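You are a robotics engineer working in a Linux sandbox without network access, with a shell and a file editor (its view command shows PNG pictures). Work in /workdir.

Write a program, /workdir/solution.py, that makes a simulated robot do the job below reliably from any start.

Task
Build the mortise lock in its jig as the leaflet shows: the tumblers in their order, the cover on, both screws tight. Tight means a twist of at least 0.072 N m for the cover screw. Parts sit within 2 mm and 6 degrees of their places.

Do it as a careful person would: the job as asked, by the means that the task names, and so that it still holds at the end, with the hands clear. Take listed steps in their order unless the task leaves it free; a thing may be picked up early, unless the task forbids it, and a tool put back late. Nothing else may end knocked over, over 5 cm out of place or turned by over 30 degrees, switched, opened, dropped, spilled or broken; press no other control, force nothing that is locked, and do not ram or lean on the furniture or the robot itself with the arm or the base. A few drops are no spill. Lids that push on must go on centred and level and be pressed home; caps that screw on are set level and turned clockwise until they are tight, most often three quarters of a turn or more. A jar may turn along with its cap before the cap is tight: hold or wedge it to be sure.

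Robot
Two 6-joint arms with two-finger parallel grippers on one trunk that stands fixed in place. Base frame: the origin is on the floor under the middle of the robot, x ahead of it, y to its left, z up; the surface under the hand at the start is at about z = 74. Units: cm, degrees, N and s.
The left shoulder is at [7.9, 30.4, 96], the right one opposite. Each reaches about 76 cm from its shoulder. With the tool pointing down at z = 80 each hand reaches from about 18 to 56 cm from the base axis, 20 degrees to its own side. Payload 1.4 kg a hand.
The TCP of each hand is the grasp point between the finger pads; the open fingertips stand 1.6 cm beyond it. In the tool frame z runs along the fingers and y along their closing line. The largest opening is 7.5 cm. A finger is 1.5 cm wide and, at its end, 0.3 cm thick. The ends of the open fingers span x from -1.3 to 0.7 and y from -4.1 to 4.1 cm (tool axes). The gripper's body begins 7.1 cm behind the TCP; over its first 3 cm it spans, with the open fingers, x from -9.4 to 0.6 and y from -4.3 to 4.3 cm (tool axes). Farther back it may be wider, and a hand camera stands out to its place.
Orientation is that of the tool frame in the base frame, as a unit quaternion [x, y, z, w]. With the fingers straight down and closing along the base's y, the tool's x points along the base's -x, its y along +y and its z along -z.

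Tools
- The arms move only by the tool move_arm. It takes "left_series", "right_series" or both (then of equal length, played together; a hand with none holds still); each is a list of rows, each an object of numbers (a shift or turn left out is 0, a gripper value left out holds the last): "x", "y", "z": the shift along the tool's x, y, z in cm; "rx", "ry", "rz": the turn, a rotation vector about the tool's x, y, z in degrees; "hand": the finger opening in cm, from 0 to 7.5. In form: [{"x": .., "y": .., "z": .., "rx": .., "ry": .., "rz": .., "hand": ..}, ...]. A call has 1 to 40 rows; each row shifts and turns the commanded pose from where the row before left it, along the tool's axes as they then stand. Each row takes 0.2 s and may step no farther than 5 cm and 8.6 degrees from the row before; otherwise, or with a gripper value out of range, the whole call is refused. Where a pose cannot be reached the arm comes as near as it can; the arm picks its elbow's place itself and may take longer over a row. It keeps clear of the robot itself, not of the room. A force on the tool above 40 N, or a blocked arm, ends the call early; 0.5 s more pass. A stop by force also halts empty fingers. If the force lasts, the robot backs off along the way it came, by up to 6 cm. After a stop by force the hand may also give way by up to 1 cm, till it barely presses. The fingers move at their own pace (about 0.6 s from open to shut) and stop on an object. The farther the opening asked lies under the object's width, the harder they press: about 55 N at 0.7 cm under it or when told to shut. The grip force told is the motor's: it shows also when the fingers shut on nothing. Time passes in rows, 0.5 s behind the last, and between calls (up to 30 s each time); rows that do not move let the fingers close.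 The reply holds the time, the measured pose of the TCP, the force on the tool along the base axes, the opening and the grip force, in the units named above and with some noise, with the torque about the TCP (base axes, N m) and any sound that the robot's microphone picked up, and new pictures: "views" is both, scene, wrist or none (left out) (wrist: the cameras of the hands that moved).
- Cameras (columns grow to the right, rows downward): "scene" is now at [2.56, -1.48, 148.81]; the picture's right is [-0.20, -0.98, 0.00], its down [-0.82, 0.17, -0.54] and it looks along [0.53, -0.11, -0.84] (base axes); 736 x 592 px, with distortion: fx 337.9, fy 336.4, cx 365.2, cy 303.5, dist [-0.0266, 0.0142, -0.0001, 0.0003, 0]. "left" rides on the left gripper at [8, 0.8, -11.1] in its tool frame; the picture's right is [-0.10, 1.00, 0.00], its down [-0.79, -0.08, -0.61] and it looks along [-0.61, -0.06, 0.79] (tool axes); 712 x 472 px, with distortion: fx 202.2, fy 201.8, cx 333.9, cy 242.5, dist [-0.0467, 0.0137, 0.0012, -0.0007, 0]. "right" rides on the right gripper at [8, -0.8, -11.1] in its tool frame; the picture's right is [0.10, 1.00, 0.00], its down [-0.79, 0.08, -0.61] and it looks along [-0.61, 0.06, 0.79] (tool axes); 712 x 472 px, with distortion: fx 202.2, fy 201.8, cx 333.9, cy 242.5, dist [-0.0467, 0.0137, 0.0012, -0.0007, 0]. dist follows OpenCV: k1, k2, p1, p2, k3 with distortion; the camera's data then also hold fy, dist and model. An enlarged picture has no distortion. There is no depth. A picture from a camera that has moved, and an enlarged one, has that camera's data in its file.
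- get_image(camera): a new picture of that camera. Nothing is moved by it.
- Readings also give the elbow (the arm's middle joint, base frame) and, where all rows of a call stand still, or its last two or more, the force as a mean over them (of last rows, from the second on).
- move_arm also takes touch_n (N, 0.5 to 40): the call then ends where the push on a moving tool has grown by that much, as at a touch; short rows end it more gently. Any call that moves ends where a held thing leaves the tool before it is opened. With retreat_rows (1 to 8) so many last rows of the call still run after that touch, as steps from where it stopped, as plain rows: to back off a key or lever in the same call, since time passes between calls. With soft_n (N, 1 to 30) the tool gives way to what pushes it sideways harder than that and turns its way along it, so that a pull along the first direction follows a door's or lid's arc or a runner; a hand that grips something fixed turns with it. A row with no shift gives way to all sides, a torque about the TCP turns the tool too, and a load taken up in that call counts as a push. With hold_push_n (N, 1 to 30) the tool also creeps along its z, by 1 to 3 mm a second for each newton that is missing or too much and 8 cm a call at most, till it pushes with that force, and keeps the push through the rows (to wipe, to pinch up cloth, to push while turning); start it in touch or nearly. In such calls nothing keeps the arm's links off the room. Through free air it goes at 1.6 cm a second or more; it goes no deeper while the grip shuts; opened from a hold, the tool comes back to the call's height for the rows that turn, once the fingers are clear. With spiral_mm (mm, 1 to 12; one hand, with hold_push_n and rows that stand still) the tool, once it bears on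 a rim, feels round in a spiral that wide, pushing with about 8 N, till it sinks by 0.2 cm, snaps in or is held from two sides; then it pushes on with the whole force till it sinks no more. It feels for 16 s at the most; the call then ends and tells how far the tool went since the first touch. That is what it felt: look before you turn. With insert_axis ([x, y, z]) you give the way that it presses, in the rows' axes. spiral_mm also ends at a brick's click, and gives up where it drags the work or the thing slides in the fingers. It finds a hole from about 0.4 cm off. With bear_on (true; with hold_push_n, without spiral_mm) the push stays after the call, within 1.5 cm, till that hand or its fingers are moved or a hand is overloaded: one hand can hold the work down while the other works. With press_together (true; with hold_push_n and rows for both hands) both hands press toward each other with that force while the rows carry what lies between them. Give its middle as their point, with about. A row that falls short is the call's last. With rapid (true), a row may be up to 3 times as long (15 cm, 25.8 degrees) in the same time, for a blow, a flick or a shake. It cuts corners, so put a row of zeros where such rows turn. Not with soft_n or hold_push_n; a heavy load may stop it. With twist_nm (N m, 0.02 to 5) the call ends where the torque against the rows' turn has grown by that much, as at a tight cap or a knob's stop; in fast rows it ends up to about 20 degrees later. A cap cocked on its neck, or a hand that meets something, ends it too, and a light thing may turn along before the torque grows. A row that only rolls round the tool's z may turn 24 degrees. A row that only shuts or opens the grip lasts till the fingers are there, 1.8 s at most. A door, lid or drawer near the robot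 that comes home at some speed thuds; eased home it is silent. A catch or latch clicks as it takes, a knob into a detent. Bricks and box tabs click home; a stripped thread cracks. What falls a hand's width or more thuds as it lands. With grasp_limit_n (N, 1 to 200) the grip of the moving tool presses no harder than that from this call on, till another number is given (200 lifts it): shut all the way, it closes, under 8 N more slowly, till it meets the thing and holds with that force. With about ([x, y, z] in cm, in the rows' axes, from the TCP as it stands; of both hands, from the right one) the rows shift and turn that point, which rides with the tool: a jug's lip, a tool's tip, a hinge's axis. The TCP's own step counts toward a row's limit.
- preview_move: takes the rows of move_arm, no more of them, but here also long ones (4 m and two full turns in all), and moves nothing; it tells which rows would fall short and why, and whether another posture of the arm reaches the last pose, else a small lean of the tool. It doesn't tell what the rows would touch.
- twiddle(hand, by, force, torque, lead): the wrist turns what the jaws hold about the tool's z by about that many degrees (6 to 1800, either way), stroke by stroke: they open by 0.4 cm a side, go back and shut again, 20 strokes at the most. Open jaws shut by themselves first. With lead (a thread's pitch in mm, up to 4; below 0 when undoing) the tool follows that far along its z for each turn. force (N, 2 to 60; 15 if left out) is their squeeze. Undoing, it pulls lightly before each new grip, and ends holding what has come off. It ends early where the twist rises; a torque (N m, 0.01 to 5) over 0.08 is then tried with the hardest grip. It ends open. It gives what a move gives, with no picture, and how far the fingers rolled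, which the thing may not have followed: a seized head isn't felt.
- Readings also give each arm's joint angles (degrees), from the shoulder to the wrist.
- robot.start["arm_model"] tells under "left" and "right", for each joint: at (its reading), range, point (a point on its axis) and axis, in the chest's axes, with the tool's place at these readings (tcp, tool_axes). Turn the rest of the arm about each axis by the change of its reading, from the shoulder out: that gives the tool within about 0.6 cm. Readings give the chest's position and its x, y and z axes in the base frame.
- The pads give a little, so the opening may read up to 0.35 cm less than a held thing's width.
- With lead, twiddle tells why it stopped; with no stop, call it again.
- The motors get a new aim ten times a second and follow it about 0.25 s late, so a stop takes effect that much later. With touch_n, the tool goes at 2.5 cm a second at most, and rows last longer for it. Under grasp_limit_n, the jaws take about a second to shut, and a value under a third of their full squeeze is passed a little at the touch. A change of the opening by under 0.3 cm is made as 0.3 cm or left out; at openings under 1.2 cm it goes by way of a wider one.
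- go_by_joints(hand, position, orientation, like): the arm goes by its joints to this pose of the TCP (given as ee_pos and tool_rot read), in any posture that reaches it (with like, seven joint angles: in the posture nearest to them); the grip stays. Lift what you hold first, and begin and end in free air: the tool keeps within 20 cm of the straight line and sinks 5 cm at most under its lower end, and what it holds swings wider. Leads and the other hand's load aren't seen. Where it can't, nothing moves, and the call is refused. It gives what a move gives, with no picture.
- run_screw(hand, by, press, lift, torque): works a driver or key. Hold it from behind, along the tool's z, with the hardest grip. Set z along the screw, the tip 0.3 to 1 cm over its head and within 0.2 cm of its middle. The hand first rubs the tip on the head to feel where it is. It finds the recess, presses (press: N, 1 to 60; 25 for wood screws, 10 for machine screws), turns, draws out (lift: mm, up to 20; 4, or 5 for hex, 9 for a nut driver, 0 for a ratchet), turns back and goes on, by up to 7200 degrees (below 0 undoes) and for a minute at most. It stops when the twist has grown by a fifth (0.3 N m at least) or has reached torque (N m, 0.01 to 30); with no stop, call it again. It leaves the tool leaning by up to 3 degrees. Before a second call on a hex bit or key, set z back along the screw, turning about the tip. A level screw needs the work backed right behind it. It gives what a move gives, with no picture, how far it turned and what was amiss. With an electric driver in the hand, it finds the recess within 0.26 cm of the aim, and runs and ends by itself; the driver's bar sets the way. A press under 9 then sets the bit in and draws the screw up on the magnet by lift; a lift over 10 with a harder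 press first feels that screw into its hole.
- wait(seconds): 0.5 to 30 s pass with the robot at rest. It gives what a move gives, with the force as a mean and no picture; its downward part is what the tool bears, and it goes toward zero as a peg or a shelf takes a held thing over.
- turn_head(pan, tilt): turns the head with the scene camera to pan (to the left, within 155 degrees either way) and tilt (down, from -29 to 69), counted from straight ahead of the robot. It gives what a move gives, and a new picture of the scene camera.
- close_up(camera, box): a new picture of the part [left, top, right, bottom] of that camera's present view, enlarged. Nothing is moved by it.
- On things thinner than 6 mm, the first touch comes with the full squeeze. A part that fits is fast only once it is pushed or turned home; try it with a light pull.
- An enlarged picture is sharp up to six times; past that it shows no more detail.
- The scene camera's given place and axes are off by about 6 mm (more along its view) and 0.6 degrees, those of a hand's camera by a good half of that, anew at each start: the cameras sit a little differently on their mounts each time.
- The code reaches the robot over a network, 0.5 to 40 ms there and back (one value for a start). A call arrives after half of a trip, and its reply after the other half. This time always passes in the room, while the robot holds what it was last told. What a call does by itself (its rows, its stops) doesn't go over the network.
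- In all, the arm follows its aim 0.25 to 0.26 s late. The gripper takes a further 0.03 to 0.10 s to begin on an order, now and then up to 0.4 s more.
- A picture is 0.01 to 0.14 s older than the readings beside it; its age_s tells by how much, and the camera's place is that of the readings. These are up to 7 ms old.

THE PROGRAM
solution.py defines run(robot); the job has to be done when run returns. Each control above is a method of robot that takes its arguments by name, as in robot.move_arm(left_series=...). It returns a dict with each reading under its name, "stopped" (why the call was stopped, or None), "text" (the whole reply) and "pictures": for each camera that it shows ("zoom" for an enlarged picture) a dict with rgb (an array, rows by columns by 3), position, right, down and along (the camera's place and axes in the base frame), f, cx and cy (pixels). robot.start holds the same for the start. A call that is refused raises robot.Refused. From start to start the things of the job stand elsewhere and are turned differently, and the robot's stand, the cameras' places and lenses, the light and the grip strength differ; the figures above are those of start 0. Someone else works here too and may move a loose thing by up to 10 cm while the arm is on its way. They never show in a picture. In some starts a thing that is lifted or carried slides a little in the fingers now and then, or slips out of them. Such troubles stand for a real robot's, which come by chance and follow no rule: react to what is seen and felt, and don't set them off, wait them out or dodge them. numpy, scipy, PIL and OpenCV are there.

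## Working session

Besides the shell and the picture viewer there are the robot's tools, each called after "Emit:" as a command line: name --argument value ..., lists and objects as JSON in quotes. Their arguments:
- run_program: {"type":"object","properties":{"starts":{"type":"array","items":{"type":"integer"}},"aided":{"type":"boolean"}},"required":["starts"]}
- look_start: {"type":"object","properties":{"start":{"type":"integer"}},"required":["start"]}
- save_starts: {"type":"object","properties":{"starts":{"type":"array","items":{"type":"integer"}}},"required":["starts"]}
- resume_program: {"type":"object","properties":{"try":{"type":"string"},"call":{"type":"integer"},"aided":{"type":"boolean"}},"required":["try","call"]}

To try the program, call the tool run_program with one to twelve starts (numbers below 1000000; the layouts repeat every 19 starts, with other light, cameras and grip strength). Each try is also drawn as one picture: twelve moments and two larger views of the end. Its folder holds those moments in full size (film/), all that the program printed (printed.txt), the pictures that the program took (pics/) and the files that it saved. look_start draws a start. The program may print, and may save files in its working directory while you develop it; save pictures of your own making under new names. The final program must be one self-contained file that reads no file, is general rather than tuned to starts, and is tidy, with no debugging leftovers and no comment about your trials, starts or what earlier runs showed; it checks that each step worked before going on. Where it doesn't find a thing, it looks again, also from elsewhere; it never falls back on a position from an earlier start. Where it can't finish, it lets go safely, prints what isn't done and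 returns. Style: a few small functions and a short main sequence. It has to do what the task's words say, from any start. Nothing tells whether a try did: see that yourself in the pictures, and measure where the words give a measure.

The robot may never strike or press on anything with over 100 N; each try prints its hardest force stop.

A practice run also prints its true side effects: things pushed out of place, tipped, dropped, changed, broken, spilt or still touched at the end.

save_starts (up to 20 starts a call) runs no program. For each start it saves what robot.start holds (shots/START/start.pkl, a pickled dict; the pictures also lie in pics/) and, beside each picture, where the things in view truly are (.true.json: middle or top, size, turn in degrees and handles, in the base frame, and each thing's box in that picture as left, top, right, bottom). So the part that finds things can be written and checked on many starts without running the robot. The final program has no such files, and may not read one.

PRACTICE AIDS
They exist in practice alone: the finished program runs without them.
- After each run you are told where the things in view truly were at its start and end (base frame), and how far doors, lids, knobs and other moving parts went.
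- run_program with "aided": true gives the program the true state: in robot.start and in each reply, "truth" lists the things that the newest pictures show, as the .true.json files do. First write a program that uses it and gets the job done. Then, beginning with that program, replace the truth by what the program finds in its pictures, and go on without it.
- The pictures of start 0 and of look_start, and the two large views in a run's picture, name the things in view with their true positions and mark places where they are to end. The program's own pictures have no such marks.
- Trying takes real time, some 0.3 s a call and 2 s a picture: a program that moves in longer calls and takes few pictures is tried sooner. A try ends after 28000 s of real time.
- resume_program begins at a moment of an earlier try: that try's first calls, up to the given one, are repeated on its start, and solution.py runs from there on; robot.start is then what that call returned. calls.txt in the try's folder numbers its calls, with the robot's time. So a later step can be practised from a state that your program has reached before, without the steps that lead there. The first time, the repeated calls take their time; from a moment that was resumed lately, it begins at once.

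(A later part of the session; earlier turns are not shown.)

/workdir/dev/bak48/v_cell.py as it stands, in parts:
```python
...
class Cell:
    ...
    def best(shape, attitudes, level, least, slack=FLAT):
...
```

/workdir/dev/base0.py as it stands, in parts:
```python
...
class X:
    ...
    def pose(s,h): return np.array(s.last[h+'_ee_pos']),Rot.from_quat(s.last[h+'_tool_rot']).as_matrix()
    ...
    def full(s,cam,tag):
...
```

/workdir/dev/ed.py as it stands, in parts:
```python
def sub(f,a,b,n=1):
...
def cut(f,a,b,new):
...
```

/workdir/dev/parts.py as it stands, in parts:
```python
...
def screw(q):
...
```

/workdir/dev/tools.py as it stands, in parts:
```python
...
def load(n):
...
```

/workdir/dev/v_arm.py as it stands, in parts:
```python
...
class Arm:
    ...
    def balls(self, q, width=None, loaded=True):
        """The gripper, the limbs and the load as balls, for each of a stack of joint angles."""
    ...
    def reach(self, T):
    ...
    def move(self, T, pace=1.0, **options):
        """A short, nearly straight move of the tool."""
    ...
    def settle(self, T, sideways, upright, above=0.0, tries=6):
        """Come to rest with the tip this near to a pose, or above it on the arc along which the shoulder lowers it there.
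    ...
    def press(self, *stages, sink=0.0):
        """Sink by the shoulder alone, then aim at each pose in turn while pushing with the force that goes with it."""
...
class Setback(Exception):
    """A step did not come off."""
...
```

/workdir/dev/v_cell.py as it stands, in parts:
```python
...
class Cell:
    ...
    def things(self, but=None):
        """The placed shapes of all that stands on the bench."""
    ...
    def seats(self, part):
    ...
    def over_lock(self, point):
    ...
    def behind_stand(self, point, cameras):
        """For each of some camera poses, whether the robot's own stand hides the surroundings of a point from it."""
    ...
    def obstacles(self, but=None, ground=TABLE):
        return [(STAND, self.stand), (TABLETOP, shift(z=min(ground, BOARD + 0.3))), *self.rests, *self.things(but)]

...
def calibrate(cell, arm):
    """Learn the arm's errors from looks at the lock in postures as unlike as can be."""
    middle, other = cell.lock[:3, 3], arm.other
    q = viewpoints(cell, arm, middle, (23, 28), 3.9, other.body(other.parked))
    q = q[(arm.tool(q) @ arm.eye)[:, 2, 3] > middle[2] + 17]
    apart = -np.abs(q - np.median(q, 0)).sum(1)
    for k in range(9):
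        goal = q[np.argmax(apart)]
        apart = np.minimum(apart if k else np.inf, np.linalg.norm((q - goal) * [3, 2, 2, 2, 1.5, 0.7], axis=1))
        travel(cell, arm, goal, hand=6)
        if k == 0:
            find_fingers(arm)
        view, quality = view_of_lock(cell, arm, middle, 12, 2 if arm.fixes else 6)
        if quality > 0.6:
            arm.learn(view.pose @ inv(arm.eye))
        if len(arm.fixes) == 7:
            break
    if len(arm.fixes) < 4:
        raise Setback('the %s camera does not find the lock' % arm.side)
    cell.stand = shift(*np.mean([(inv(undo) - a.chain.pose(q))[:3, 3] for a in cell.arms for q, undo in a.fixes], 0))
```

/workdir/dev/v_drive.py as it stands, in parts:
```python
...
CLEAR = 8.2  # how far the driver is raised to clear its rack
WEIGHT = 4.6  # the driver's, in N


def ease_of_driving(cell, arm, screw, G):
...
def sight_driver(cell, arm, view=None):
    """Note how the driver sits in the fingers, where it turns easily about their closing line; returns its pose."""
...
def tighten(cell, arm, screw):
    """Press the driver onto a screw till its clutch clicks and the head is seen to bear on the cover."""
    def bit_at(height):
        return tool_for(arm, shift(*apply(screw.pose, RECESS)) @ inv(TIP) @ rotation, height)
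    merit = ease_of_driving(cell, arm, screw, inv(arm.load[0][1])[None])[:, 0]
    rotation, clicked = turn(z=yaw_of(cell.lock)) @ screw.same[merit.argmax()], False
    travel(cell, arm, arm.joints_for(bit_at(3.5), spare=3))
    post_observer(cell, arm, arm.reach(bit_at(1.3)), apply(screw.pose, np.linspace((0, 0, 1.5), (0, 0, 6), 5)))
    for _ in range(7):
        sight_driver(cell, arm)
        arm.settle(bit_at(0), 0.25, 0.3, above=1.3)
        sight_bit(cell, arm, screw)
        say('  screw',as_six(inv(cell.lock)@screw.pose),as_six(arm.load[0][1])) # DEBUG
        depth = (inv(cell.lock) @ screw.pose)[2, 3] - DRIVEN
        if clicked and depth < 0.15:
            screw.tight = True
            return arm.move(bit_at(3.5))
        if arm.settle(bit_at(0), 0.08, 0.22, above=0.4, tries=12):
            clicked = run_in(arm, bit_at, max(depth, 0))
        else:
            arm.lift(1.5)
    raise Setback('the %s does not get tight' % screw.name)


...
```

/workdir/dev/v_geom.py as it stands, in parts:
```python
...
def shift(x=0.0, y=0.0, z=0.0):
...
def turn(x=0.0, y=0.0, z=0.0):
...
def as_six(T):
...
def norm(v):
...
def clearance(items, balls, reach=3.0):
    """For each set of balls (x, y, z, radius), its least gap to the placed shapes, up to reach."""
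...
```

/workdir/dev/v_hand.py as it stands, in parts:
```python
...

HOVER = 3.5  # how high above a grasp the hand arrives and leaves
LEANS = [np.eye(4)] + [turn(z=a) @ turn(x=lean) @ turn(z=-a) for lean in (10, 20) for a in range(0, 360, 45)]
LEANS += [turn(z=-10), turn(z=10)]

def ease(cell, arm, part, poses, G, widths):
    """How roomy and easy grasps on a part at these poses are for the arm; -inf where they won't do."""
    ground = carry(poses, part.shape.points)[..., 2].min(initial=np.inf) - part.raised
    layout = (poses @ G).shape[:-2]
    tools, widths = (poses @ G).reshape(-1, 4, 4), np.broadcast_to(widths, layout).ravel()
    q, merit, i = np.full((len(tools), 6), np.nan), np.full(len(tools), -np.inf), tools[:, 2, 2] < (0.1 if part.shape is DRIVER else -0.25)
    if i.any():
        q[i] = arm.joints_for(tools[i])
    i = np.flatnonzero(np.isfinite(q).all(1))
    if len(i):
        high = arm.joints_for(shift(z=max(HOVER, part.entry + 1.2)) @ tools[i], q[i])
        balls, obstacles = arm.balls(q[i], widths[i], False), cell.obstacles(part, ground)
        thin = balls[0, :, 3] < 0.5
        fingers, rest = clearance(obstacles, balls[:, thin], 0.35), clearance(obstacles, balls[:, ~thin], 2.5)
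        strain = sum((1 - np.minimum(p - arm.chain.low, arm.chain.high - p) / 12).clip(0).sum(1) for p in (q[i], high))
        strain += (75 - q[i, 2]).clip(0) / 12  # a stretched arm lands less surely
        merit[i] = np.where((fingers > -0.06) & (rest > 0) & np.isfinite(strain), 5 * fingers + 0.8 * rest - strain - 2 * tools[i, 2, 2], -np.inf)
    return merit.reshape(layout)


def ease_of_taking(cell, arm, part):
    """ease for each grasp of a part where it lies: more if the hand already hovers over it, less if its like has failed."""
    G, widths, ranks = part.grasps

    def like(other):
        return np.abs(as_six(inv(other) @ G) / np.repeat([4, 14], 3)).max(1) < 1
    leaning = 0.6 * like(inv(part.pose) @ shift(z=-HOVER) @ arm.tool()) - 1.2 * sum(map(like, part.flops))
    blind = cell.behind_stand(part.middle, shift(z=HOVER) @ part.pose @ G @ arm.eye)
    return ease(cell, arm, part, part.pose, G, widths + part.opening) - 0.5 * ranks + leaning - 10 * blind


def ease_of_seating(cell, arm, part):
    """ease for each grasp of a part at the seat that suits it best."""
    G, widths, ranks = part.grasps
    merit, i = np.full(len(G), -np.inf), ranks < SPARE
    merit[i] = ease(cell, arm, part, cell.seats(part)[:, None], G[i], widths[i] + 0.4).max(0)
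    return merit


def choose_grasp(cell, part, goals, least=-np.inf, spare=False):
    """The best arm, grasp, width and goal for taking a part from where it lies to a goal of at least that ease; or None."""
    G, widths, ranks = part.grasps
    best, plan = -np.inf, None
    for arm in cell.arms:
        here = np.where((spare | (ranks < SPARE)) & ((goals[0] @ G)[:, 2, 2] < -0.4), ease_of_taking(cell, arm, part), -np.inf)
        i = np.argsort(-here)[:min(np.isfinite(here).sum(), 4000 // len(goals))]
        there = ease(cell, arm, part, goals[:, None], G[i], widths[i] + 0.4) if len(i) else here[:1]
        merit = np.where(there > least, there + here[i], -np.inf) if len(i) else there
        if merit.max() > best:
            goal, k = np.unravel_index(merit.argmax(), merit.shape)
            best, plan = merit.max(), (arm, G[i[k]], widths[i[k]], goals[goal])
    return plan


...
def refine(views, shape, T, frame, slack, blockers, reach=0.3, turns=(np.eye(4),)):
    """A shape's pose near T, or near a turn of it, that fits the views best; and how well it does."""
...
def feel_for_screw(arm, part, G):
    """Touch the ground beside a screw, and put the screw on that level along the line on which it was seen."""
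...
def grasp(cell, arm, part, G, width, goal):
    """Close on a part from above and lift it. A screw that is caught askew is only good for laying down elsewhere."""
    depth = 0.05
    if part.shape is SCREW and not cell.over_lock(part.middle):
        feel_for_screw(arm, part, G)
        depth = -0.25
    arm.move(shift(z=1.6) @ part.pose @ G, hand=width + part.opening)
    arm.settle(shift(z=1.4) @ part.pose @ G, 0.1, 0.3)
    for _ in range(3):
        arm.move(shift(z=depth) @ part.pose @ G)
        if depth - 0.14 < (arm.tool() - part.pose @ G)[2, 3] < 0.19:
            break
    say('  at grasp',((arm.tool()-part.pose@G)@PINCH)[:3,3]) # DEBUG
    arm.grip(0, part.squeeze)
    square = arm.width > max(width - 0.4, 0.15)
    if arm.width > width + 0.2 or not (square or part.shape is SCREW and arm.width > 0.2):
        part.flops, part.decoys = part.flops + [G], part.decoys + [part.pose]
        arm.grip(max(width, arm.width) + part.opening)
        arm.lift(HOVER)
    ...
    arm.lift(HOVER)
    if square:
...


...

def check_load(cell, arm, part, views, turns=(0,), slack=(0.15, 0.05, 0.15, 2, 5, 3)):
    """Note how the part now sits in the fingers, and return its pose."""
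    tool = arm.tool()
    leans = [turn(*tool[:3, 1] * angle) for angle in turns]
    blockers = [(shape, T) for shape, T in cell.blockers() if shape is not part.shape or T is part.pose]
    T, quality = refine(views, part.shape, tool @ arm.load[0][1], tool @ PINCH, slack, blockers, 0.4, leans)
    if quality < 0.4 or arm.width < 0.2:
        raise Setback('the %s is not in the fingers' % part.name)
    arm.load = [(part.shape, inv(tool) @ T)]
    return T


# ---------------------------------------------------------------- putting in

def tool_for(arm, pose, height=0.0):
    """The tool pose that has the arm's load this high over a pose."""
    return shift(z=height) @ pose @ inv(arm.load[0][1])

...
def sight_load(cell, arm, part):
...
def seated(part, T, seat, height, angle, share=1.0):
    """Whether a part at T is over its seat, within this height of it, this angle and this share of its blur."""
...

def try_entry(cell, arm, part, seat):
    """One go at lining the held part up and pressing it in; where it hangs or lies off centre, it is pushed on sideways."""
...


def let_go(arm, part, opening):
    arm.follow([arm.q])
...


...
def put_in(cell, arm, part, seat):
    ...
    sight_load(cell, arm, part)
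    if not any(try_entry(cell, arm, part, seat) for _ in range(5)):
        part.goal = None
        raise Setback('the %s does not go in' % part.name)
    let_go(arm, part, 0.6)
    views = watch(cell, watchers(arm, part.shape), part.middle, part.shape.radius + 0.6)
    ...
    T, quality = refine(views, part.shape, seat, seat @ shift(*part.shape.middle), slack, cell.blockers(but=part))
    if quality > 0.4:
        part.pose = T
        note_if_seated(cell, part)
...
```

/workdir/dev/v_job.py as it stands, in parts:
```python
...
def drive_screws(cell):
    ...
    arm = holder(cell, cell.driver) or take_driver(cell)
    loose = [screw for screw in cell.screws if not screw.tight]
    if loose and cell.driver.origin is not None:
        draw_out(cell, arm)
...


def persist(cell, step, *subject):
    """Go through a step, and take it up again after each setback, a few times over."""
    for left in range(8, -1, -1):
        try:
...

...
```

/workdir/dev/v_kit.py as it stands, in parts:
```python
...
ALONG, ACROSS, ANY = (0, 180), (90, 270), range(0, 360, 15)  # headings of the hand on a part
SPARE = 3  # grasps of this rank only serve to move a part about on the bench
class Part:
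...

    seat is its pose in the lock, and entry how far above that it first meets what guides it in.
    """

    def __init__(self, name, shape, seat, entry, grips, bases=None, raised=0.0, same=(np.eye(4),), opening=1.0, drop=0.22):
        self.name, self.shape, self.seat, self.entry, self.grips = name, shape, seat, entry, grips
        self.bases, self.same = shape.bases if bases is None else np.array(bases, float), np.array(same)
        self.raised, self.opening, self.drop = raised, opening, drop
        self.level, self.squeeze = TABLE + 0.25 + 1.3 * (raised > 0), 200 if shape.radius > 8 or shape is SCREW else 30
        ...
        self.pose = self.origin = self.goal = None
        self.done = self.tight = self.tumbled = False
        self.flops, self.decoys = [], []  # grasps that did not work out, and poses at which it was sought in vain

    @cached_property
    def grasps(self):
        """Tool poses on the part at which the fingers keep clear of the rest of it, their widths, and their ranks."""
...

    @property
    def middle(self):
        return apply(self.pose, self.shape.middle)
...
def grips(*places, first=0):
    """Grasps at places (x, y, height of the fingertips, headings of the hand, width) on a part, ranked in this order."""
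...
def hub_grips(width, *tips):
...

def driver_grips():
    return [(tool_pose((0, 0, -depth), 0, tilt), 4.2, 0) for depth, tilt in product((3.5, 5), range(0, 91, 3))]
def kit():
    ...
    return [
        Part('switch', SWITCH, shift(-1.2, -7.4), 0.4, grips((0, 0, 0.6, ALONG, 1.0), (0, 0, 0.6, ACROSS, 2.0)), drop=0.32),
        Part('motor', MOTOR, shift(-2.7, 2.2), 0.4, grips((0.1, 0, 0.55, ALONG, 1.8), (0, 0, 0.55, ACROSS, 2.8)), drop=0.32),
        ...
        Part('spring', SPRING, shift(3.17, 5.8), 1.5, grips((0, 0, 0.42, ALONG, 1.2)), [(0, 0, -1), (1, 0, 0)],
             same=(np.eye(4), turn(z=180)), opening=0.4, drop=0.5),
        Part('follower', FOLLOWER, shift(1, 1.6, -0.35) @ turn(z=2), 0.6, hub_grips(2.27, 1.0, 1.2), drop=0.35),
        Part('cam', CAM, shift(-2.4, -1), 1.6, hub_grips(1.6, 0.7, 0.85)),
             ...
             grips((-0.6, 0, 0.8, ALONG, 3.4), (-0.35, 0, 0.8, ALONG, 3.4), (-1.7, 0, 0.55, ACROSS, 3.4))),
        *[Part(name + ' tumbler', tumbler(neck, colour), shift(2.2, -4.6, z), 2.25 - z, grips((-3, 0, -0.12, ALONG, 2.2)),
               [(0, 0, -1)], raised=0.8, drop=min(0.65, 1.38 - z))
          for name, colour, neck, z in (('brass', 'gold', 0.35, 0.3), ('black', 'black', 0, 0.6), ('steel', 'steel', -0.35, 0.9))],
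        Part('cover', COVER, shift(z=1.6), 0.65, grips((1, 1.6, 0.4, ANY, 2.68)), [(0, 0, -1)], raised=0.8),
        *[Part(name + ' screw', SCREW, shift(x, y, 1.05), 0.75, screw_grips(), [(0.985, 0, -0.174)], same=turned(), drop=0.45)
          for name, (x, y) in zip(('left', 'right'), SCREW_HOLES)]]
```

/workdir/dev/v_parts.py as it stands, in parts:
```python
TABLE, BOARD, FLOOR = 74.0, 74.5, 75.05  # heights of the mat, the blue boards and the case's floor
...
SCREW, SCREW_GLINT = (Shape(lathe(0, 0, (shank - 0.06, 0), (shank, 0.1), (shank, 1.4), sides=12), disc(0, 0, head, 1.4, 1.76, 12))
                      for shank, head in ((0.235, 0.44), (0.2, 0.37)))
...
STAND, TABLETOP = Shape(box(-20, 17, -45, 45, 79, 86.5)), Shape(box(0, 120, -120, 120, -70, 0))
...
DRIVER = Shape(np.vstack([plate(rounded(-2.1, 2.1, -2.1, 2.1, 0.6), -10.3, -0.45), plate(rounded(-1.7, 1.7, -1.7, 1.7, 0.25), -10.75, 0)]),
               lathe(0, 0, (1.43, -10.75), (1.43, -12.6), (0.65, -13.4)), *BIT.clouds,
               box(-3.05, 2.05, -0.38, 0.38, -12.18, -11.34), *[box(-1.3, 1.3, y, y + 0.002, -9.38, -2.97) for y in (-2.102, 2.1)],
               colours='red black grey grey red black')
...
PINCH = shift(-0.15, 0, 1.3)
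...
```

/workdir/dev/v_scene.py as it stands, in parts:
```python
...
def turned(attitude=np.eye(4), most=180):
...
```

```bash
cd /workdir/dev; mkdir -p bak67; cp v_*.py bak67/; cat > /tmp/e1.py <<'EOF'
from ed import *
# kit
sub('v_kit.py',"""    seat is its pose in the lock, and entry how far above that it first meets what guides it in.
    \"\"\"

    def __init__(self, name, shape, seat, entry, grips, bases=None, raised=0.0, same=(np.eye(4),), opening=1.0, drop=0.22):
""","""    seat is its pose in the lock, and entry how far above that it first meets what guides it in. It goes in turned
    by twist, may be let go as high as drop, and is picked up with the fingers dip deeper than its grasps have them.
    \"\"\"

    def __init__(self, name, shape, seat, entry, grips, bases=None, raised=0.0, same=(np.eye(4),), opening=1.0, drop=0.22,
                 twist=0, dip=-0.05):
""")
sub('v_kit.py',"self.raised, self.opening, self.drop = raised, opening, drop","self.raised, self.opening, self.drop, self.twist, self.dip = raised, opening, drop, twist, dip")
sub('v_kit.py',"        self.done = self.tight = self.tumbled = False\n","        self.done = self.tight = self.tumbled = False\n        self.presses = 0  # of the driver on it\n")
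sub('v_kit.py',"grips((0, 0, 0.6, ALONG, 1.0), (0, 0, 0.6, ACROSS, 2.0))","grips((0, 0, 0.6, ACROSS, 2.0), (0, 0, 0.72, ALONG, 1.0))")
sub('v_kit.py',"opening=0.4, drop=0.5)","opening=0.4, drop=0.5, dip=0.3)")
sub('v_kit.py',"shift(1, 1.6, -0.35) @ turn(z=2), 0.6, hub_grips(2.27, 1.0, 1.2), drop=0.35)","shift(1, 1.6, -0.35), 0.6, hub_grips(2.27, 1.0, 1.2), drop=0.25, twist=6)")
sub('v_kit.py',"2.25 - z, grips((-3, 0, -0.12, ALONG, 2.2)),\n               [(0, 0, -1)], raised","2.25 - z, tumbler_grips(),\n               [(0, 0, -1)], raised")
sub('v_kit.py',"def driver_grips():","""def tumbler_grips():
    return grips((-3, 0, -0.12, ALONG, 2.2)) + grips((-3, 0, 0.03, ALONG, 2.2), (-1.2, 0, 0.03, ALONG, 1.96), first=SPARE)


def driver_grips():""")
sub('v_kit.py',"same=turned(), drop=0.45)","same=turned(), drop=0.45,\n               dip=0.25)")
sub('v_kit.py',"""    @property
    def middle(self):""","""    def akin(self, grasp):
        \"\"\"Which of its grasps are much like this one.\"\"\"
        return np.abs(as_six(inv(grasp) @ self.grasps[0]) / np.repeat([4, 14], 3)).max(1) < 1

    @property
    def misgivings(self):
        \"\"\"What speaks against each grasp from how its like has fared.\"\"\"
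        return 1.2 * sum(map(self.akin, self.flops), np.zeros(len(self.grasps[0])))

    @property
    def middle(self):""")
# cell
sub('v_cell.py',"""        return [(STAND, self.stand), (TABLETOP, shift(z=min(ground, BOARD + 0.3))), *self.rests, *self.things(but)]""",
"""        rests = self.rests if but is None or but.shape is SCREW else []  # the other parts lie on theirs
        return [(STAND, self.stand), (TABLETOP, shift(z=min(ground, BOARD + 0.3))), *rests, *self.things(but)]""")
# hand
sub('v_hand.py',"""        strain += (75 - q[i, 2]).clip(0) / 12  # a stretched arm lands less surely
""","""        strain += (75 - q[i, 2]).clip(0) / 12  # a stretched arm lands less surely
        loose = [(p.shape, p.pose) for p in cell.parts if p is not part and p.pose is not None and not p.done]
        strain += RISKY * (clearance(loose, balls, 1.3) < 1.2)
""")
sub('v_hand.py',"HOVER = 3.5  # how high above a grasp the hand arrives and leaves\n","HOVER = 3.5  # how high above a grasp the hand arrives and leaves\nRISKY = 10  # what it takes off the ease of a grasp if the camera is blind there, or another part may be brushed\n")
cut('v_hand.py',"    G, widths, ranks = part.grasps\n\n    def like(other):","def choose_grasp","""    G, widths, ranks = part.grasps
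    leaning = 0.6 * part.akin(inv(part.pose) @ shift(z=-HOVER) @ arm.tool()) - part.misgivings
    blind = cell.behind_stand(part.middle, shift(z=HOVER) @ part.pose @ G @ arm.eye)
    return ease(cell, arm, part, part.pose, G, widths + part.opening) - 0.5 * ranks + leaning - RISKY * blind


def ease_of_seating(cell, arm, part):
    \"\"\"ease for each grasp of a part at the seat that suits it best.\"\"\"
    G, widths, ranks = part.grasps
    merit, i = np.full(len(G), -np.inf), ranks < SPARE
    merit[i] = ease(cell, arm, part, cell.seats(part)[:, None], G[i], widths[i] + 0.4).max(0)
    return merit - part.misgivings


""")
cut('v_hand.py',"    best, plan = -np.inf, None\n    for arm in cell.arms:","        if merit.max() > best:","""    best, plan, eases = -np.inf, None, np.array([ease_of_taking(cell, arm, part) for arm in cell.arms])
    allowed = (spare | (ranks < SPARE)) & ((goals[0] @ G)[:, 2, 2] < -0.4) & ((eases > eases.max() - RISKY + 2) | (least == -np.inf))
    for arm, here in zip(cell.arms, np.where(allowed, eases, -np.inf)):
        i = np.argsort(-here)[:min(np.isfinite(here).sum(), 4000 // len(goals))]
        there = ease(cell, arm, part, goals[:, None], G[i], widths[i] + 0.4) - part.misgivings[i] if len(i) else here[:1]
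        merit = np.where(there > least, there + here[i], -np.inf) if len(i) else there
""")
sub('v_hand.py',"""    depth = 0.05
    if part.shape is SCREW and not cell.over_lock(part.middle):
        feel_for_screw(arm, part, G)
        depth = -0.25
""","""    depth = 0.05 if cell.over_lock(part.middle) else max(-part.dip - 0.12 * min(len(part.decoys), 2), -0.35)
    if part.shape is SCREW and not cell.over_lock(part.middle):
        feel_for_screw(arm, part, G)
""")
cut('v_hand.py',"def check_load","# ---------------------------------------------------------------- putting in","""def check_load(cell, arm, part, views, turns=(0,), slack=(0.15, 0.05, 0.15, 2, 5, 3)):
    \"\"\"Note how the part now sits in the fingers, between which it may have swung round, and return its pose.\"\"\"
    def fit_from(angles, slack):
        leans = [turn(*tool[:3, 1] * angle) for angle in angles]
        return refine(views, part.shape, tool @ arm.load[0][1], tool @ PINCH, slack, blockers, 0.4, leans)
    tool, blockers = arm.tool(), [(shape, T) for shape, T in cell.blockers() if shape is not part.shape or T is part.pose]
    T, quality = fit_from(turns, slack)
    if quality < 0.56 and part.shape is not DRIVER:
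        swung = fit_from(range(-60, 61, 10), np.multiply(slack, (1, 1, 1, 1, 6, 1)))
        T, quality = swung if swung[1] > max(quality + 0.12, 0.6) else (T, quality)
    if quality < 0.3 + 0.1 * len(views) or arm.width < 0.2:
        raise Setback('the %s is not in the fingers' % part.name)
    arm.load = [(part.shape, inv(tool) @ T)]
    return T


""")
cut('v_hand.py',"def try_entry","def let_go","""def try_entry(cell, arm, part, seat, aim):
    \"\"\"One go at lining the held part up, off its seat by aim, and pressing it in; where it hangs, it is pushed on sideways.

    Returns None once it is down, or else how far off centre it first came to rest.
    \"\"\"
    if clearance(cell.obstacles(part), arm.balls(arm.reach(tool_for(arm, seat, part.drop)), loaded=False)) < -0.12:
        part.goal = None
        raise Setback('the %s sits badly in the fingers' % part.name)
    target = shift(*aim) @ seat
    arm.settle(tool_for(arm, target, part.entry), 0.15, 0.2, above=0.35)
    sight_load(cell, arm, part)
    arm.settle(tool_for(arm, target, part.entry), 0.07, 0.17, above=0.35, tries=8)
    sink, height, aside, misses = (arm.tool() - tool_for(arm, seat, part.entry - 0.05))[2, 3], part.entry, np.zeros(2), []
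    for _ in range(5):
        arm.press((tool_for(arm, target, max(height - 0.6, 0)), (*aside, -1)), (tool_for(arm, seat), (*aside, -part.push)), sink=sink)
        T = sight_load(cell, arm, part)
        down, miss = seated(part, T, seat, part.drop, 10), (T - seat)[:3, 3]
        misses.append(miss[:2])
        if down and seated(part, T, seat, part.drop, 10, 0.6) or norm(miss[:2]) > 0.2 * part.push:
            break
        way = -0.23 * part.push * miss[:2] / max(norm(miss[:2]), 0.07)
        sink, height, aside = 0, miss[2], way + aside * (aside @ way > 0)
    if not down:
        arm.move(tool_for(arm, seat, part.entry + 1.0))
        return misses[0]


def lower_in(cell, arm, part, seat):
    \"\"\"Bring the held part down into its seat, aiming a little against each miss.\"\"\"
    aim = np.zeros(2)
    for _ in range(5):
        miss = try_entry(cell, arm, part, seat @ turn(z=part.twist), aim)
        if miss is None:
            return part.twist and arm.press((tool_for(arm, seat), (0, 0, -1)))
        aim = np.clip(aim - 0.08 * miss / max(norm(miss), 0.12), -0.2, 0.2)
    part.goal = None
    raise Setback('the %s does not go in' % part.name)


""")
sub('v_hand.py',"""    if not any(try_entry(cell, arm, part, seat) for _ in range(5)):
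        part.goal = None
        raise Setback('the %s does not go in' % part.name)
""","    lower_in(cell, arm, part, seat)\n")
sub('v_hand.py',"    if quality > 0.4:\n        part.pose = T","    if quality > 0.6:\n        part.pose = T")
# driver
sub('v_drive.py',"    for _ in range(7):\n        sight_driver(cell, arm)","    while True:\n        sight_driver(cell, arm)")
sub('v_drive.py',"""        if clicked and depth < 0.15:
            screw.tight = True
            return arm.move(bit_at(3.5))
""","""        screw.tight, screw.presses = clicked and depth < 0.15, screw.presses + 1
        if screw.tight or screw.presses > PRESSES:
            return arm.move(bit_at(3.5))
""")
sub('v_drive.py',"    raise Setback('the %s does not get tight' % screw.name)\n","")
sub('v_drive.py',"WEIGHT = 4.6  # the driver's, in N\n","WEIGHT = 4.6  # the driver's, in N\nPRESSES = 14  # how often the driver is tried on one screw\n")
sub('v_job.py',"if not screw.tight]\n    if loose","if not screw.tight and screw.presses <= PRESSES]\n    if loose")
sub('v_job.py',"range(8, -1, -1)","range(11, -1, -1)")
EOF
PYTHONPATH=$PYTHONPATH:. python3 /tmp/e1.py; ./m x_log x_log2; cat alld.py; cat t7.py; ./lg 056_start126 "^left_\|^right_\|^right j\|^chest\|^head\| lock [01]\|guesses\|noted\|post_obs\|refine\|settle" | tail -30 | cut -c1-330
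```

```text
from tools import *
for n in 'v_geom v_case v_parts v_chain v_arm v_scene v_kit v_cell v_hand v_drive v_job'.split():
    if os.path.exists('/workdir/dev/'+n+'.py'): exec(compile(open('/workdir/dev/'+n+'.py').read(),n,'exec'))
import tools; tools.View=View
def restore(c,s):
    c.lock,c.leaflet,c.rack=s['lock'],s['leaflet'],s['rack']; c.rests=[(Shape(x),np.eye(4)) for x in s['rests']]
    if c.rack is not None: c.driver.pose=c.rack@c.driver.seat
    for p,(T,d) in zip(c.parts+[c.driver],s['parts']): p.pose,p.done=T,d
    for a,d in zip(c.arms,s['arms']):
        a.q,a.command,a.width,a.errors,a.eye,a.fixes=d['q'],d['command'],d['width'],d['errors'],d['eye'],d['fixes']; a.load=[((c.parts+[c.driver])[i].shape,h) for i,h in d['load']]
    if c.arms[0].fixes: c.stand=shift(*np.mean([(inv(undo)-a.chain.pose(q))[:3,3] for a in c.arms for q,undo in a.fixes],0))
def scene(e):
    """cell, arm, view for a log entry"""
    class R: start=pickle.load(open('/workdir/shots/0/start.pkl','rb'))
    if os.path.exists(e['dir']+'/start.pkl'): R.start=pickle.load(open(e['dir']+'/start.pkl','rb'))
    c=Cell(R); restore(c,e['state'])
    if 'f' not in e: return c,None,None
    v=View(dict(rgb=cv2.imread(e['dir']+'/p_%s.jpg'%e['tag'])[...,::-1],f=e['f'],cx=e['centre'][0],cy=e['centre'][1]),e['pose'])
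    a=c.arms[e['tag'][-1]=='r']; a.look=lambda *x: v
    return c,a,v
from alld import *
import alld
alld.say=lambda *a: None
def gdesc(T):
    h=np.degrees(np.arctan2(-T[0,1],T[1,1])); return 'h%.0f t%.0f'%(h,np.degrees(np.arcsin(T[0,2]*np.cos(np.radians(h))+T[1,2]*np.sin(np.radians(h)))))
class R:
    start=pickle.load(open('/workdir/shots/0/start.pkl','rb'))
T=tops()
def stocked(s):
    c=Cell(R); top=T[s]()
    alld.survey=lambda r: top; alld.park=lambda c: None
    f='/tmp/stock%d.pkl'%s
    if os.path.exists(f):
        d=pickle.load(open(f,'rb')); c.top=top; c.lock,c.leaflet,c.rack=d[:3]; c.rests=[(Shape(x),np.eye(4)) for x in d[3]]; c.driver.pose=c.rack@c.driver.seat
        for p,P in zip(c.parts,d[4]): p.pose=P
    else:
        take_stock(c)
        pickle.dump((c.lock,c.leaflet,c.rack,[x.corners for x,_ in c.rests],[p.pose for p in c.parts]),open(f,'wb'))
    return c
if __name__=='__main__':
  for s in (map(int,sys.argv[1:]) if sys.argv[1:] else T):
    c=stocked(s); out=[]; t0=time.time()
    others=[p for p in c.parts if p is not c.cover and p.shape is not SCREW]
    if c.cover.pose is None or any(clearance([(COVER, c.cover.pose)], carry(p.pose, p.shape.points)) < 1.5 if p.pose is not None else p.raised for p in others):
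        pl=c.cover.pose is not None and choose_relay(c,c.cover); out.append('UNCOVER %s'%(pl and (pl[0].side,pl[3][:2,3].round())  ,))
        if pl: c.cover.pose=pl[3]
    for p in c.parts:
        seats=c.seats(p); o=''; t1=time.time()
        if p.pose is None: o='MISSING'
        else:
            for k in range(5):
                up=p.upright
                pl=choose_move(c,p)
                if pl is None: o+=' NONE %s'%p.middle[:2].round(); break
                o+=pl[0].side[0]+'^'*(not up)
                if c.over_lock(pl[3][:3,3]):
                    e=pl[0].joints_for(pl[3]@pl[1])[2]
                    if e<60: o+=' e%.0f'%e
                    break
                p.pose=pl[3]
                if not up:
                    b=p.bases[np.argmax(p.bases@-p.pose[2,:3])]
                    p.pose=lying(p.shape,turn(z=yaw_of(p.pose))@standing_on(b),*p.middle[:2],TABLE)
            else: o+=' FAIL'
        if len(o)>1: out.append(p.name+' '+o+' %.0fs'%(time.time()-t1))
        p.pose=seats[0]; p.done=True
    try:
        arm,G=plan_driver(c); tw=np.eye(4); out.append("drv %s %s d%.1f tw%.0f e%.0f"%(arm.side,gdesc(G),-G[2,3],yaw_of(tw),arm.joints_for(c.driver.pose@tw@G)[2]))
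    except Setback as e: out.append(str(e))
    print(s,'%.0fs'%(time.time()-t0),'; '.join(out),flush=True)
1250 screw [3.82 -7.87 .43 -2.34 4.51 .01] [-4.82 . -.12 .35 -84.07 .16]
1257 drive False 5 [-.26 -.09 -.67] [-.52 1.35 .09] [-.3, 1.0, -.7]
1259 tighten:1794 < drive_screws:1904 < persist:1912 Setback('the right screw does not get tight')
1260 grip 0 4.18 57.3
1260 travel:1120 < tighten:1779 < drive_screws:1904 < persist:1912 Setback('the right arm cannot reach there')
1261 grip 0 4.18 58.0
1261 travel:1120 < tighten:1779 < drive_screws:1904 < persist:1912 Setback('the right arm cannot reach there')
1262 grip 0 4.18 58.0
1262 travel:1120 < tighten:1779 < drive_screws:1904 < persist:1912 Setback('the right arm cannot reach there')
1263 grip 0 4.18 57.7
1263 travel:1120 < tighten:1779 < drive_screws:1904 < persist:1912 Setback('the right arm cannot reach there')
1264 grip 0 4.18 57.8
1264 travel:1120 < tighten:1779 < drive_screws:1904 < persist:1912 Setback('the right arm cannot reach there')
1264 ===== end
1272 rack [.27 -.16 -1.39]
1273 lower [.49 .04 5.24] [-.18 -1. .32]
1274 lower [1.38 -.15 5.16] [-.37 -3.61 .07]
1275 lower [.62 .09 1.92] [.14 -1.18 .17]
1276 lower [.45 .09 1.2 ] [.17 -.85 .18]
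1277 lower [.28 .02 .18] [.19 -.69 .02]
1279 grip 7.5 7.47 .2
1279 reach:716 < move:721 < put_driver_back:1835 < stand_down:1928 < persist:1912 Setback('the right arm cannot reach there')
1281 travel:1128 < park:1137 < stand_down:1930 < persist:1912 Setback('the right arm finds no free way')
1282 travel:1128 < park:1137 < stand_down:1930 < persist:1912 Setback('the right arm finds no free way')
1283 travel:1128 < park:1137 < stand_down:1930 < persist:1912 Setback('the right arm finds no free way')
1284 travel:1128 < park:1137 < stand_down:1930 < persist:1912 Setback('the right arm finds no free way')
1285 travel:1128 < park:1137 < stand_down:1930 < persist:1912 Setback('the right arm finds no free way')
1286 travel:1128 < park:1137 < stand_down:1930 < persist:1912 Setback('the right arm finds no free way')
1287 travel:1128 < park:1137 < stand_down:1930 < persist:1912 Setback('the right arm finds no free way')
1288 travel:1128 < park:1137 < stand_down:1930 < persist:1912 Setback('the right arm finds no free way')
```

```bash
cd /workdir/dev; ./lg 056_start126 "^left_\|^right_\|^right j\|^chest\|^head\| lock [01]\|guesses\|noted\|post_obs\|refine\|settle\|grip 0" | sed -n '/===== driver/,/===== end/p' | cut -c1-200 | head -120; tail -20 ../runs/056_start126/printed.txt | cut -c1-200
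```

```text
757 ===== driver
765 draw [.26 .03 .64] [.03 -.37 .14] [-.9, -.3, -4.2] [.03, .03, -.05]
766 draw [.34 . 2.65] [.03 -1.24 -.09] [-.7, -.1, -4.8] [-.01, .06, .0]
767 draw [.34 . 4.49] [-.03 -.76 -.13] [-5.5, .2, -4.8] [.02, .08, .01]
768 draw [.75 -.06 6.85] [-.12 -1.22 -.02] [-8.5, 1.3, -5.7] [.0, -.02, .02]
769 draw [-.05 .02 8.44] [-.01 -.1 . ] [-6.8, 1.0, -5.6] [.0, -.03, .0]
779 screw [-3.76 7.84 .88 -3.31 -2.25 -.03] [ -2. .01 -2.47 .13 -136.06 .11]
788 drive True 3 [-.34 -.23 -1.28] [-1.06 .72 2.12] [-1.5, .2, 12.1]
796 screw [-3.79 7.9 .35 .06 .02 .04] [ -2.01 .01 -2.49 .14 -135.95 .14]
805 screw [ 3.99 -7.82 1.02 -14.67 12.05 .09] [ -2.01 .01 -2.49 .14 -135.97 .11]
809 STOPPED move_arm stopped in row 12 (right hand): the arm was blocked; the commanded pose is now the measured one
811 drive False 5 [2.02 .75 -1.01] [.7 -2.42 .8 ] [.6, 1.9, -1.5]
819 screw [ 3.79 -7.86 .98 -20.19 2.03 . ] [ -2.49 .01 -2.28 .23 -129. .16]
831 drive False 5 [.77 -1.46 -2.43] [-2.49 -.05 -. ] [.5, -.3, 9.5]
840 screw [3.86 -7.97 .61 -.81 3.59 .01] [ -2.45 .01 -2.36 .21 -130.05 .13]
845 STOPPED move_arm stopped in row 12 (right hand): the arm was blocked; the commanded pose is now the measured one
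847 drive False 5 [1.42 .88 -.84] [.83 -1.54 1.5 ] [-.5, .1, 1.0]
856 screw [3.83 -7.89 .4 -1.02 4.36 .05] [ -2.89 . -2.21 .25 -125.02 .26]
862 drive False 5 [.15 .22 -1.28] [.03 .32 .88] [-.8, .1, 10.1]
869 screw [3.83 -7.86 .44 -5.61 3.74 -.02] [ -3.01 . -2.14 .3 -122.46 .3 ]
876 drive False 5 [.35 .06 -1.36] [-.45 .06 .97] [.9, 2.1, 6.1]
884 screw [ 3.76 -7.7 1. -18.48 3.83 .03] [ -3.25 .01 -1.97 .27 -118.56 .25]
893 drive False 5 [.19 -1.85 -2.45] [-3.16 .43 -.47] [-1.7, -.6, 10.3]
900 screw [3.84 -7.86 .42 -5.46 3.83 -.03] [ -3.26 .01 -2.06 .25 -119.53 .2 ]
908 drive False 5 [1.06 .46 -.98] [.24 -1.07 1.28] [1.8, .2, 8.2]
910 tighten:1794 < drive_screws:1904 < persist:1912 Setback('the right screw does not get tight')
920 screw [3.81 -7.88 .49 -3.3 2.83 .04] [ -3.52 . -1.89 .25 -115.36 .22]
928 STOPPED move_arm stopped in row 12 (right hand): the arm was blocked; the commanded pose is now the measured one
928 drive False 5 [.37 .22 -1.03] [-.12 -.15 .99] [.3, -.4, 1.9]
936 screw [3.84 -7.88 .45 -2.78 4.15 .01] [ -3.6 .01 -1.78 .25 -113.67 .19]
944 drive False 5 [-.17 .18 -1.28] [-.2 .76 1.01] [-2.2, -.8, 13.6]
952 screw [3.83 -7.87 .41 -5.49 4.1 .02] [ -3.73 .01 -1.68 .25 -111.17 .19]
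960 drive False 5 [.59 .29 -.98] [-.1 -.69 .74] [1.4, -.1, 7.0]
969 screw [3.83 -7.89 .46 -2.79 3.57 .05] [ -3.85 . -1.57 .26 -109. .18]
977 drive False 5 [.03 -.66 -.9 ] [-1.19 .23 -.15] [-3.6, -.8, 12.6]
984 screw [3.83 -7.88 .73 28.03 .14 -.02] [ -3.86 . -1.56 .28 -108.65 .2 ]
993 drive False 5 [.15 -.21 -1.13] [-.35 .16 .24] [-1.4, .1, 11.1]
1000 screw [3.82 -7.89 .41 -1.66 4.44 -.1 ] [ -3.9 .01 -1.5 .28 -107.51 .19]
1008 drive False 5 [-.03 .07 -1.28] [-.37 .22 1.01] [-.2, -.1, 8.7]
1016 screw [3.82 -7.89 .39 -.04 4.56 -.03] [ -3.98 .01 -1.41 .31 -105.68 .2 ]
1026 drive False 5 [-. .12 -1.3 ] [-.17 .43 1.26] [-.5, .7, 8.7]
1028 tighten:1794 < drive_screws:1904 < persist:1912 Setback('the right screw does not get tight')
1037 screw [3.81 -7.89 .64 -6.58 -.51 .02] [ -4.05 .01 -1.31 .32 -103.74 .2 ]
1043 STOPPED move_arm stopped in row 12 (right hand): the arm was blocked; the commanded pose is now the measured one
1043 drive False 5 [.32 .05 -1.22] [-.5 -.55 1.26] [1.1, -.4, .1]
1050 screw [3.82 -7.9 .44 .06 2.6 -.04] [ -4.09 . -1.2 .3 -102.62 .21]
1058 drive False 5 [-.7 -.93 -2.32] [-1.6 1.93 .03] [-2.0, -.9, 10.6]
1065 screw [3.81 -7.87 .64 -6.38 2.38 -.05] [ -4.38 . -1.19 .27 -101.15 .16]
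1074 drive False 5 [.07 -.12 -1.59] [-.83 .04 .81] [-1.2, -.6, 9.3]
1082 screw [3.83 -7.88 .45 -2.46 3.63 .04] [-4.45 . -1.1 .29 -99.36 .19]
1091 drive False 5 [-.05 .16 -1.26] [-.18 .24 .58] [.2, 1.1, 9.3]
1100 screw [3.82 -7.88 .41 -4.03 4.59 -.05] [-4.52 . -1. .29 -97.54 .19]
1105 STOPPED move_arm stopped in row 12 (right hand): the arm was blocked; the commanded pose is now the measured one
1106 drive False 5 [.25 .23 -.97] [-.13 -.77 1.31] [.9, -.4, -.2]
1113 screw [3.85 -7.84 .67 -1.02 -1.21 -.04] [-4.57 . -.89 .31 -95.71 .18]
1124 STOPPED move_arm stopped in row 12 (right hand): the arm was blocked; the commanded pose is now the measured one
1127 drive False 5 [.18 .23 -1.13] [-.23 -.12 .72] [.2, .6, .6]
1134 screw [3.83 -7.88 .36 -5. 6.28 -.06] [-4.61 .01 -.84 .31 -94.62 .17]
1146 drive False 5 [-.05 .03 -1.26] [-.38 .09 1.43] [-2.0, -.8, 11.3]
1148 tighten:1794 < drive_screws:1904 < persist:1912 Setback('the right screw does not get tight')
1156 screw [3.86 -7.96 .66 -9.48 -2.2 -.08] [-4.68 . -.69 .33 -92.34 .18]
1164 drive False 5 [-.06 -.08 -1.59] [-.81 -.11 .74] [-.5, .2, 7.3]
1171 screw [3.83 -7.87 .44 -2.21 3.84 .04] [-4.7 -. -.57 .34 -90.76 .18]
1179 drive False 5 [.16 -.61 -1.04] [-.9 -.52 -.32] [-1.6, -.4, 11.9]
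1187 screw [3.82 -7.89 .39 -.86 4.91 -.07] [-4.72 . -.52 .32 -89.61 .15]
1195 drive False 5 [-.01 -.74 -1.01] [-1.44 -.33 .23] [-2.0, -1.6, 10.3]
1203 screw [3.8 -7.93 .66 4.14 4.26 .03] [-4.73 . -.45 .33 -88.69 .15]
1213 drive False 5 [-.1 -.5 -1.24] [-.82 -.21 .51] [-2.7, -.1, 12.6]
1221 screw [3.83 -7.88 .38 -4.71 4.89 -.07] [-4.77 . -.34 .32 -86.95 .16]
1228 drive False 5 [-.22 -.09 -1.29] [-.84 .25 1.3 ] [-1.0, -.2, 11.2]
1236 screw [3.8 -7.95 .73 1.33 -.21 -. ] [-4.8 . -.22 .38 -85.64 .18]
1242 drive False 5 [.01 -.49 -1.26] [-.81 -.39 .49] [-3.8, -2.1, 12.0]
1250 screw [3.82 -7.87 .43 -2.34 4.51 .01] [-4.82 . -.12 .35 -84.07 .16]
1257 drive False 5 [-.26 -.09 -.67] [-.52 1.35 .09] [-.3, 1.0, -.7]
1259 tighten:1794 < drive_screws:1904 < persist:1912 Setback('the right screw does not get tight')
1260 travel:1120 < tighten:1779 < drive_screws:1904 < persist:1912 Setback('the right arm cannot reach there')
1261 travel:1120 < tighten:1779 < drive_screws:1904 < persist:1912 Setback('the right arm cannot reach there')
1262 travel:1120 < tighten:1779 < drive_screws:1904 < persist:1912 Setback('the right arm cannot reach there')
1263 travel:1120 < tighten:1779 < drive_screws:1904 < persist:1912 Setback('the right arm cannot reach there')
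1264 travel:1120 < tighten:1779 < drive_screws:1904 < persist:1912 Setback('the right arm cannot reach there')
1264 ===== end
Setback: the right screw does not get tight
Setback: the right screw does not get tight
Setback: the right screw does not get tight
Setback: the right arm cannot reach there
Setback: the right arm cannot reach there
Setback: the right arm cannot reach there
Setback: the right arm cannot reach there
Setback: the right arm cannot reach there
Giving up: the right arm cannot reach there
Setback: the right arm cannot reach there
Setback: the right arm finds no free way
Setback: the right arm finds no free way
Setback: the right arm finds no free way
Setback: the right arm finds no free way
Setback: the right arm finds no free way
Setback: the right arm finds no free way
Setback: the right arm finds no free way
Setback: the right arm finds no free way
The hands are not clear: the right arm finds no free way
Not done: tighten the right screw
```

```bash
cd /workdir/dev; ls ../runs/056_start126 | grep -v "^p_" ; ls ../runs/056_start126 | grep "p_0\(7[45]\|80\|81\|83\|85\)" | tr '\n' ' '; ./lg 056_start126 "^left_\|^right_\|^right j\|^chest\|^head\| lock [01]\|guesses\|post_obs\|settle\|grip 0" | sed -n '/===== right screw/,/===== driver/p' | cut -c1-200 | tail -40; cat show.py
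```

```text
calls.txt
film.png
log.pkl
log.txt
printed.txt
solution.py
start.pkl
p_0740r.jpg p_0744r.jpg p_0745l.jpg p_0747r.jpg p_0748l.jpg p_0751r.jpg p_0752l.jpg p_0756r.jpg p_0757l.jpg p_0759r.jpg p_0800r.jpg p_0803l.jpg p_0805l.jpg p_0814r.jpg p_0817l.jpg p_0819l.jpg p_0834r.jpg p_0838l.jpg p_0850r.jpg p_0854l.jpg p_0856l.jpg 663 spot right screw True [34.21 -52.54 74.37] yaw 34 down [.98 -. -.18]
663 choose_move right screw right w .92 pick h34 t-28 place h25 t52 e124
665 ground 74.85997817894226 74.49132292522091
668 at grasp [-.01 -.02 -.24]
671 refine 0671r q .74 [.05 .09 .01 -1.05 1.74 -.95]
675 refine 0674r,0675l q .68 [.15 .09 -.02 -1.48 -1.83 .73]
678 refine 0677r,0678l q .82 [-.03 -.04 .01 1.79 .39 -.73]
682 refine 0681r,0682l q .78 [.02 -.01 . -.44 1.84 -.38]
682 seated False [.42 .06 .73 -.2 .45 .08]
688 refine 0687r,0688l q .81 [-. -. -. .71 -1.58 -.2 ]
693 refine 0692r,0693l q .76 [.19 .09 -.01 -.12 -.48 .21]
693 seated False [.47 .11 .74 .12 -1.79 .7 ]
697 refine 0696r,0697l q .83 [-.18 -.06 .01 -1.04 .81 .79]
701 refine 0700r,0701l q .82 [.03 .01 -. .25 -.55 .17]
701 seated False [.51 .03 .76 .56 -2.14 .4 ]
705 refine 0704r,0705l q .82 [-.05 -.02 .01 .33 .42 -.04]
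709 refine 0708r,0709l q .83 [.03 . -. .11 -.27 -.02]
709 seated False [.41 .1 .74 .56 -1.61 .46]
715 refine 0714r,0715l q .85 [-.13 -.05 .01 .26 .45 -.07]
720 refine 0719r,0720l q .83 [.11 .04 . -.4 -.08 .21]
720 seated False [.49 .07 .74 -.01 -1.53 .32]
721 put_in:1652 < deliver:1859 < shift_part:1876 < fit_part:1891 < persist:1912 Setback('the right screw does not go in')
727 grip 1.78 1.78 .1
728 choose_move right screw right w .92 pick h140 t-28 place h25 t52 e124
730 refine 0730r q .70 [.02 -.03 . -.06 -.08 -.78]
730 noted False [13.86 15.39 -1.87 .94 81.73 -1.08]
730 spot right screw True [32.79 -21.39 74.36] yaw 143 down [.99 -. -.14]
730 choose_move right screw right w .92 pick h143 t-30 place h25 t52 e124
732 ground 74.21854301059385 74.4576977375117
737 at grasp [-.22 -.2 .12]
740 refine 0740r q .70 [.03 . -.06 -2.81 -1.92 4.52]
745 refine 0744r,0745l q .76 [. .02 -.01 1.57 -2.09 -.46]
748 refine 0747r,0748l q .76 [-.02 -.02 -. -.4 .66 -.19]
752 refine 0751r,0752l q .78 [-.08 -.03 -. -.3 . .13]
752 seated True [.01 .01 .13 -.1 -.42 .58]
752 seated True c [.01 .01 .13 -.1 -.42 .58]
754 grip 1.38 1.37 .1
757 refine 0756r,0757l q .50 [.05 .07 -.04 -.82 .99 -.78]
757 noted True [.06 .04 -.04 -.33 1.24 -.78]
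757 ===== driver
#!/usr/bin/env python3
"""show.py run[:start] cols tags... : pictures with the state's overlay (r: raw)"""
from alld import *
n,_,s=sys.argv[1].partition(':'); L=logof(int(n),s or None); cols=int(sys.argv[2]); ims=[]; tags=list(L)
for t in sys.argv[3:]:
    raw=t.startswith('r'); t=t.lstrip('r'); t=[k for k in tags if k.startswith('%04d'%int(t))][0]
    c,a,v=scene(L[t]); v.pose=L[t].get('anchored',v.pose)
    items=L[t].get('fitted'); items=[((c.parts+[c.driver])[i].shape,T) for i,T in items] if items else [(s,T) for s,T in c.blockers() if s in [p.shape for p in c.parts+[c.driver]]]
    im=v.rgb[...,::-1].copy() if raw else overlay(v,items+([(LOCK,c.lock)] if 'anchored' in L[t] and os.environ.get('LOCK') else []),sp=4)
    im=cv2.resize(im,(712,472),interpolation=cv2.INTER_AREA); cv2.putText(im,t,(5,20),0,.7,(0,255,255),2); ims.append(im)
while len(ims)%cols: ims.append(ims[0]*0)
im=np.vstack([np.hstack(ims[k:k+cols]) for k in range(0,len(ims),cols)]); f=min(1,float(os.environ.get('W',1500))/im.shape[1])
cv2.imwrite('/tmp/a.png',cv2.resize(im,None,fx=f,fy=f,interpolation=cv2.INTER_AREA))
```

```bash
cd /workdir/dev; ./show.py 56:126 3 r751 r752 r756 r757 r803 r805 r817 r819 r854
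```

```text
(no output)
```

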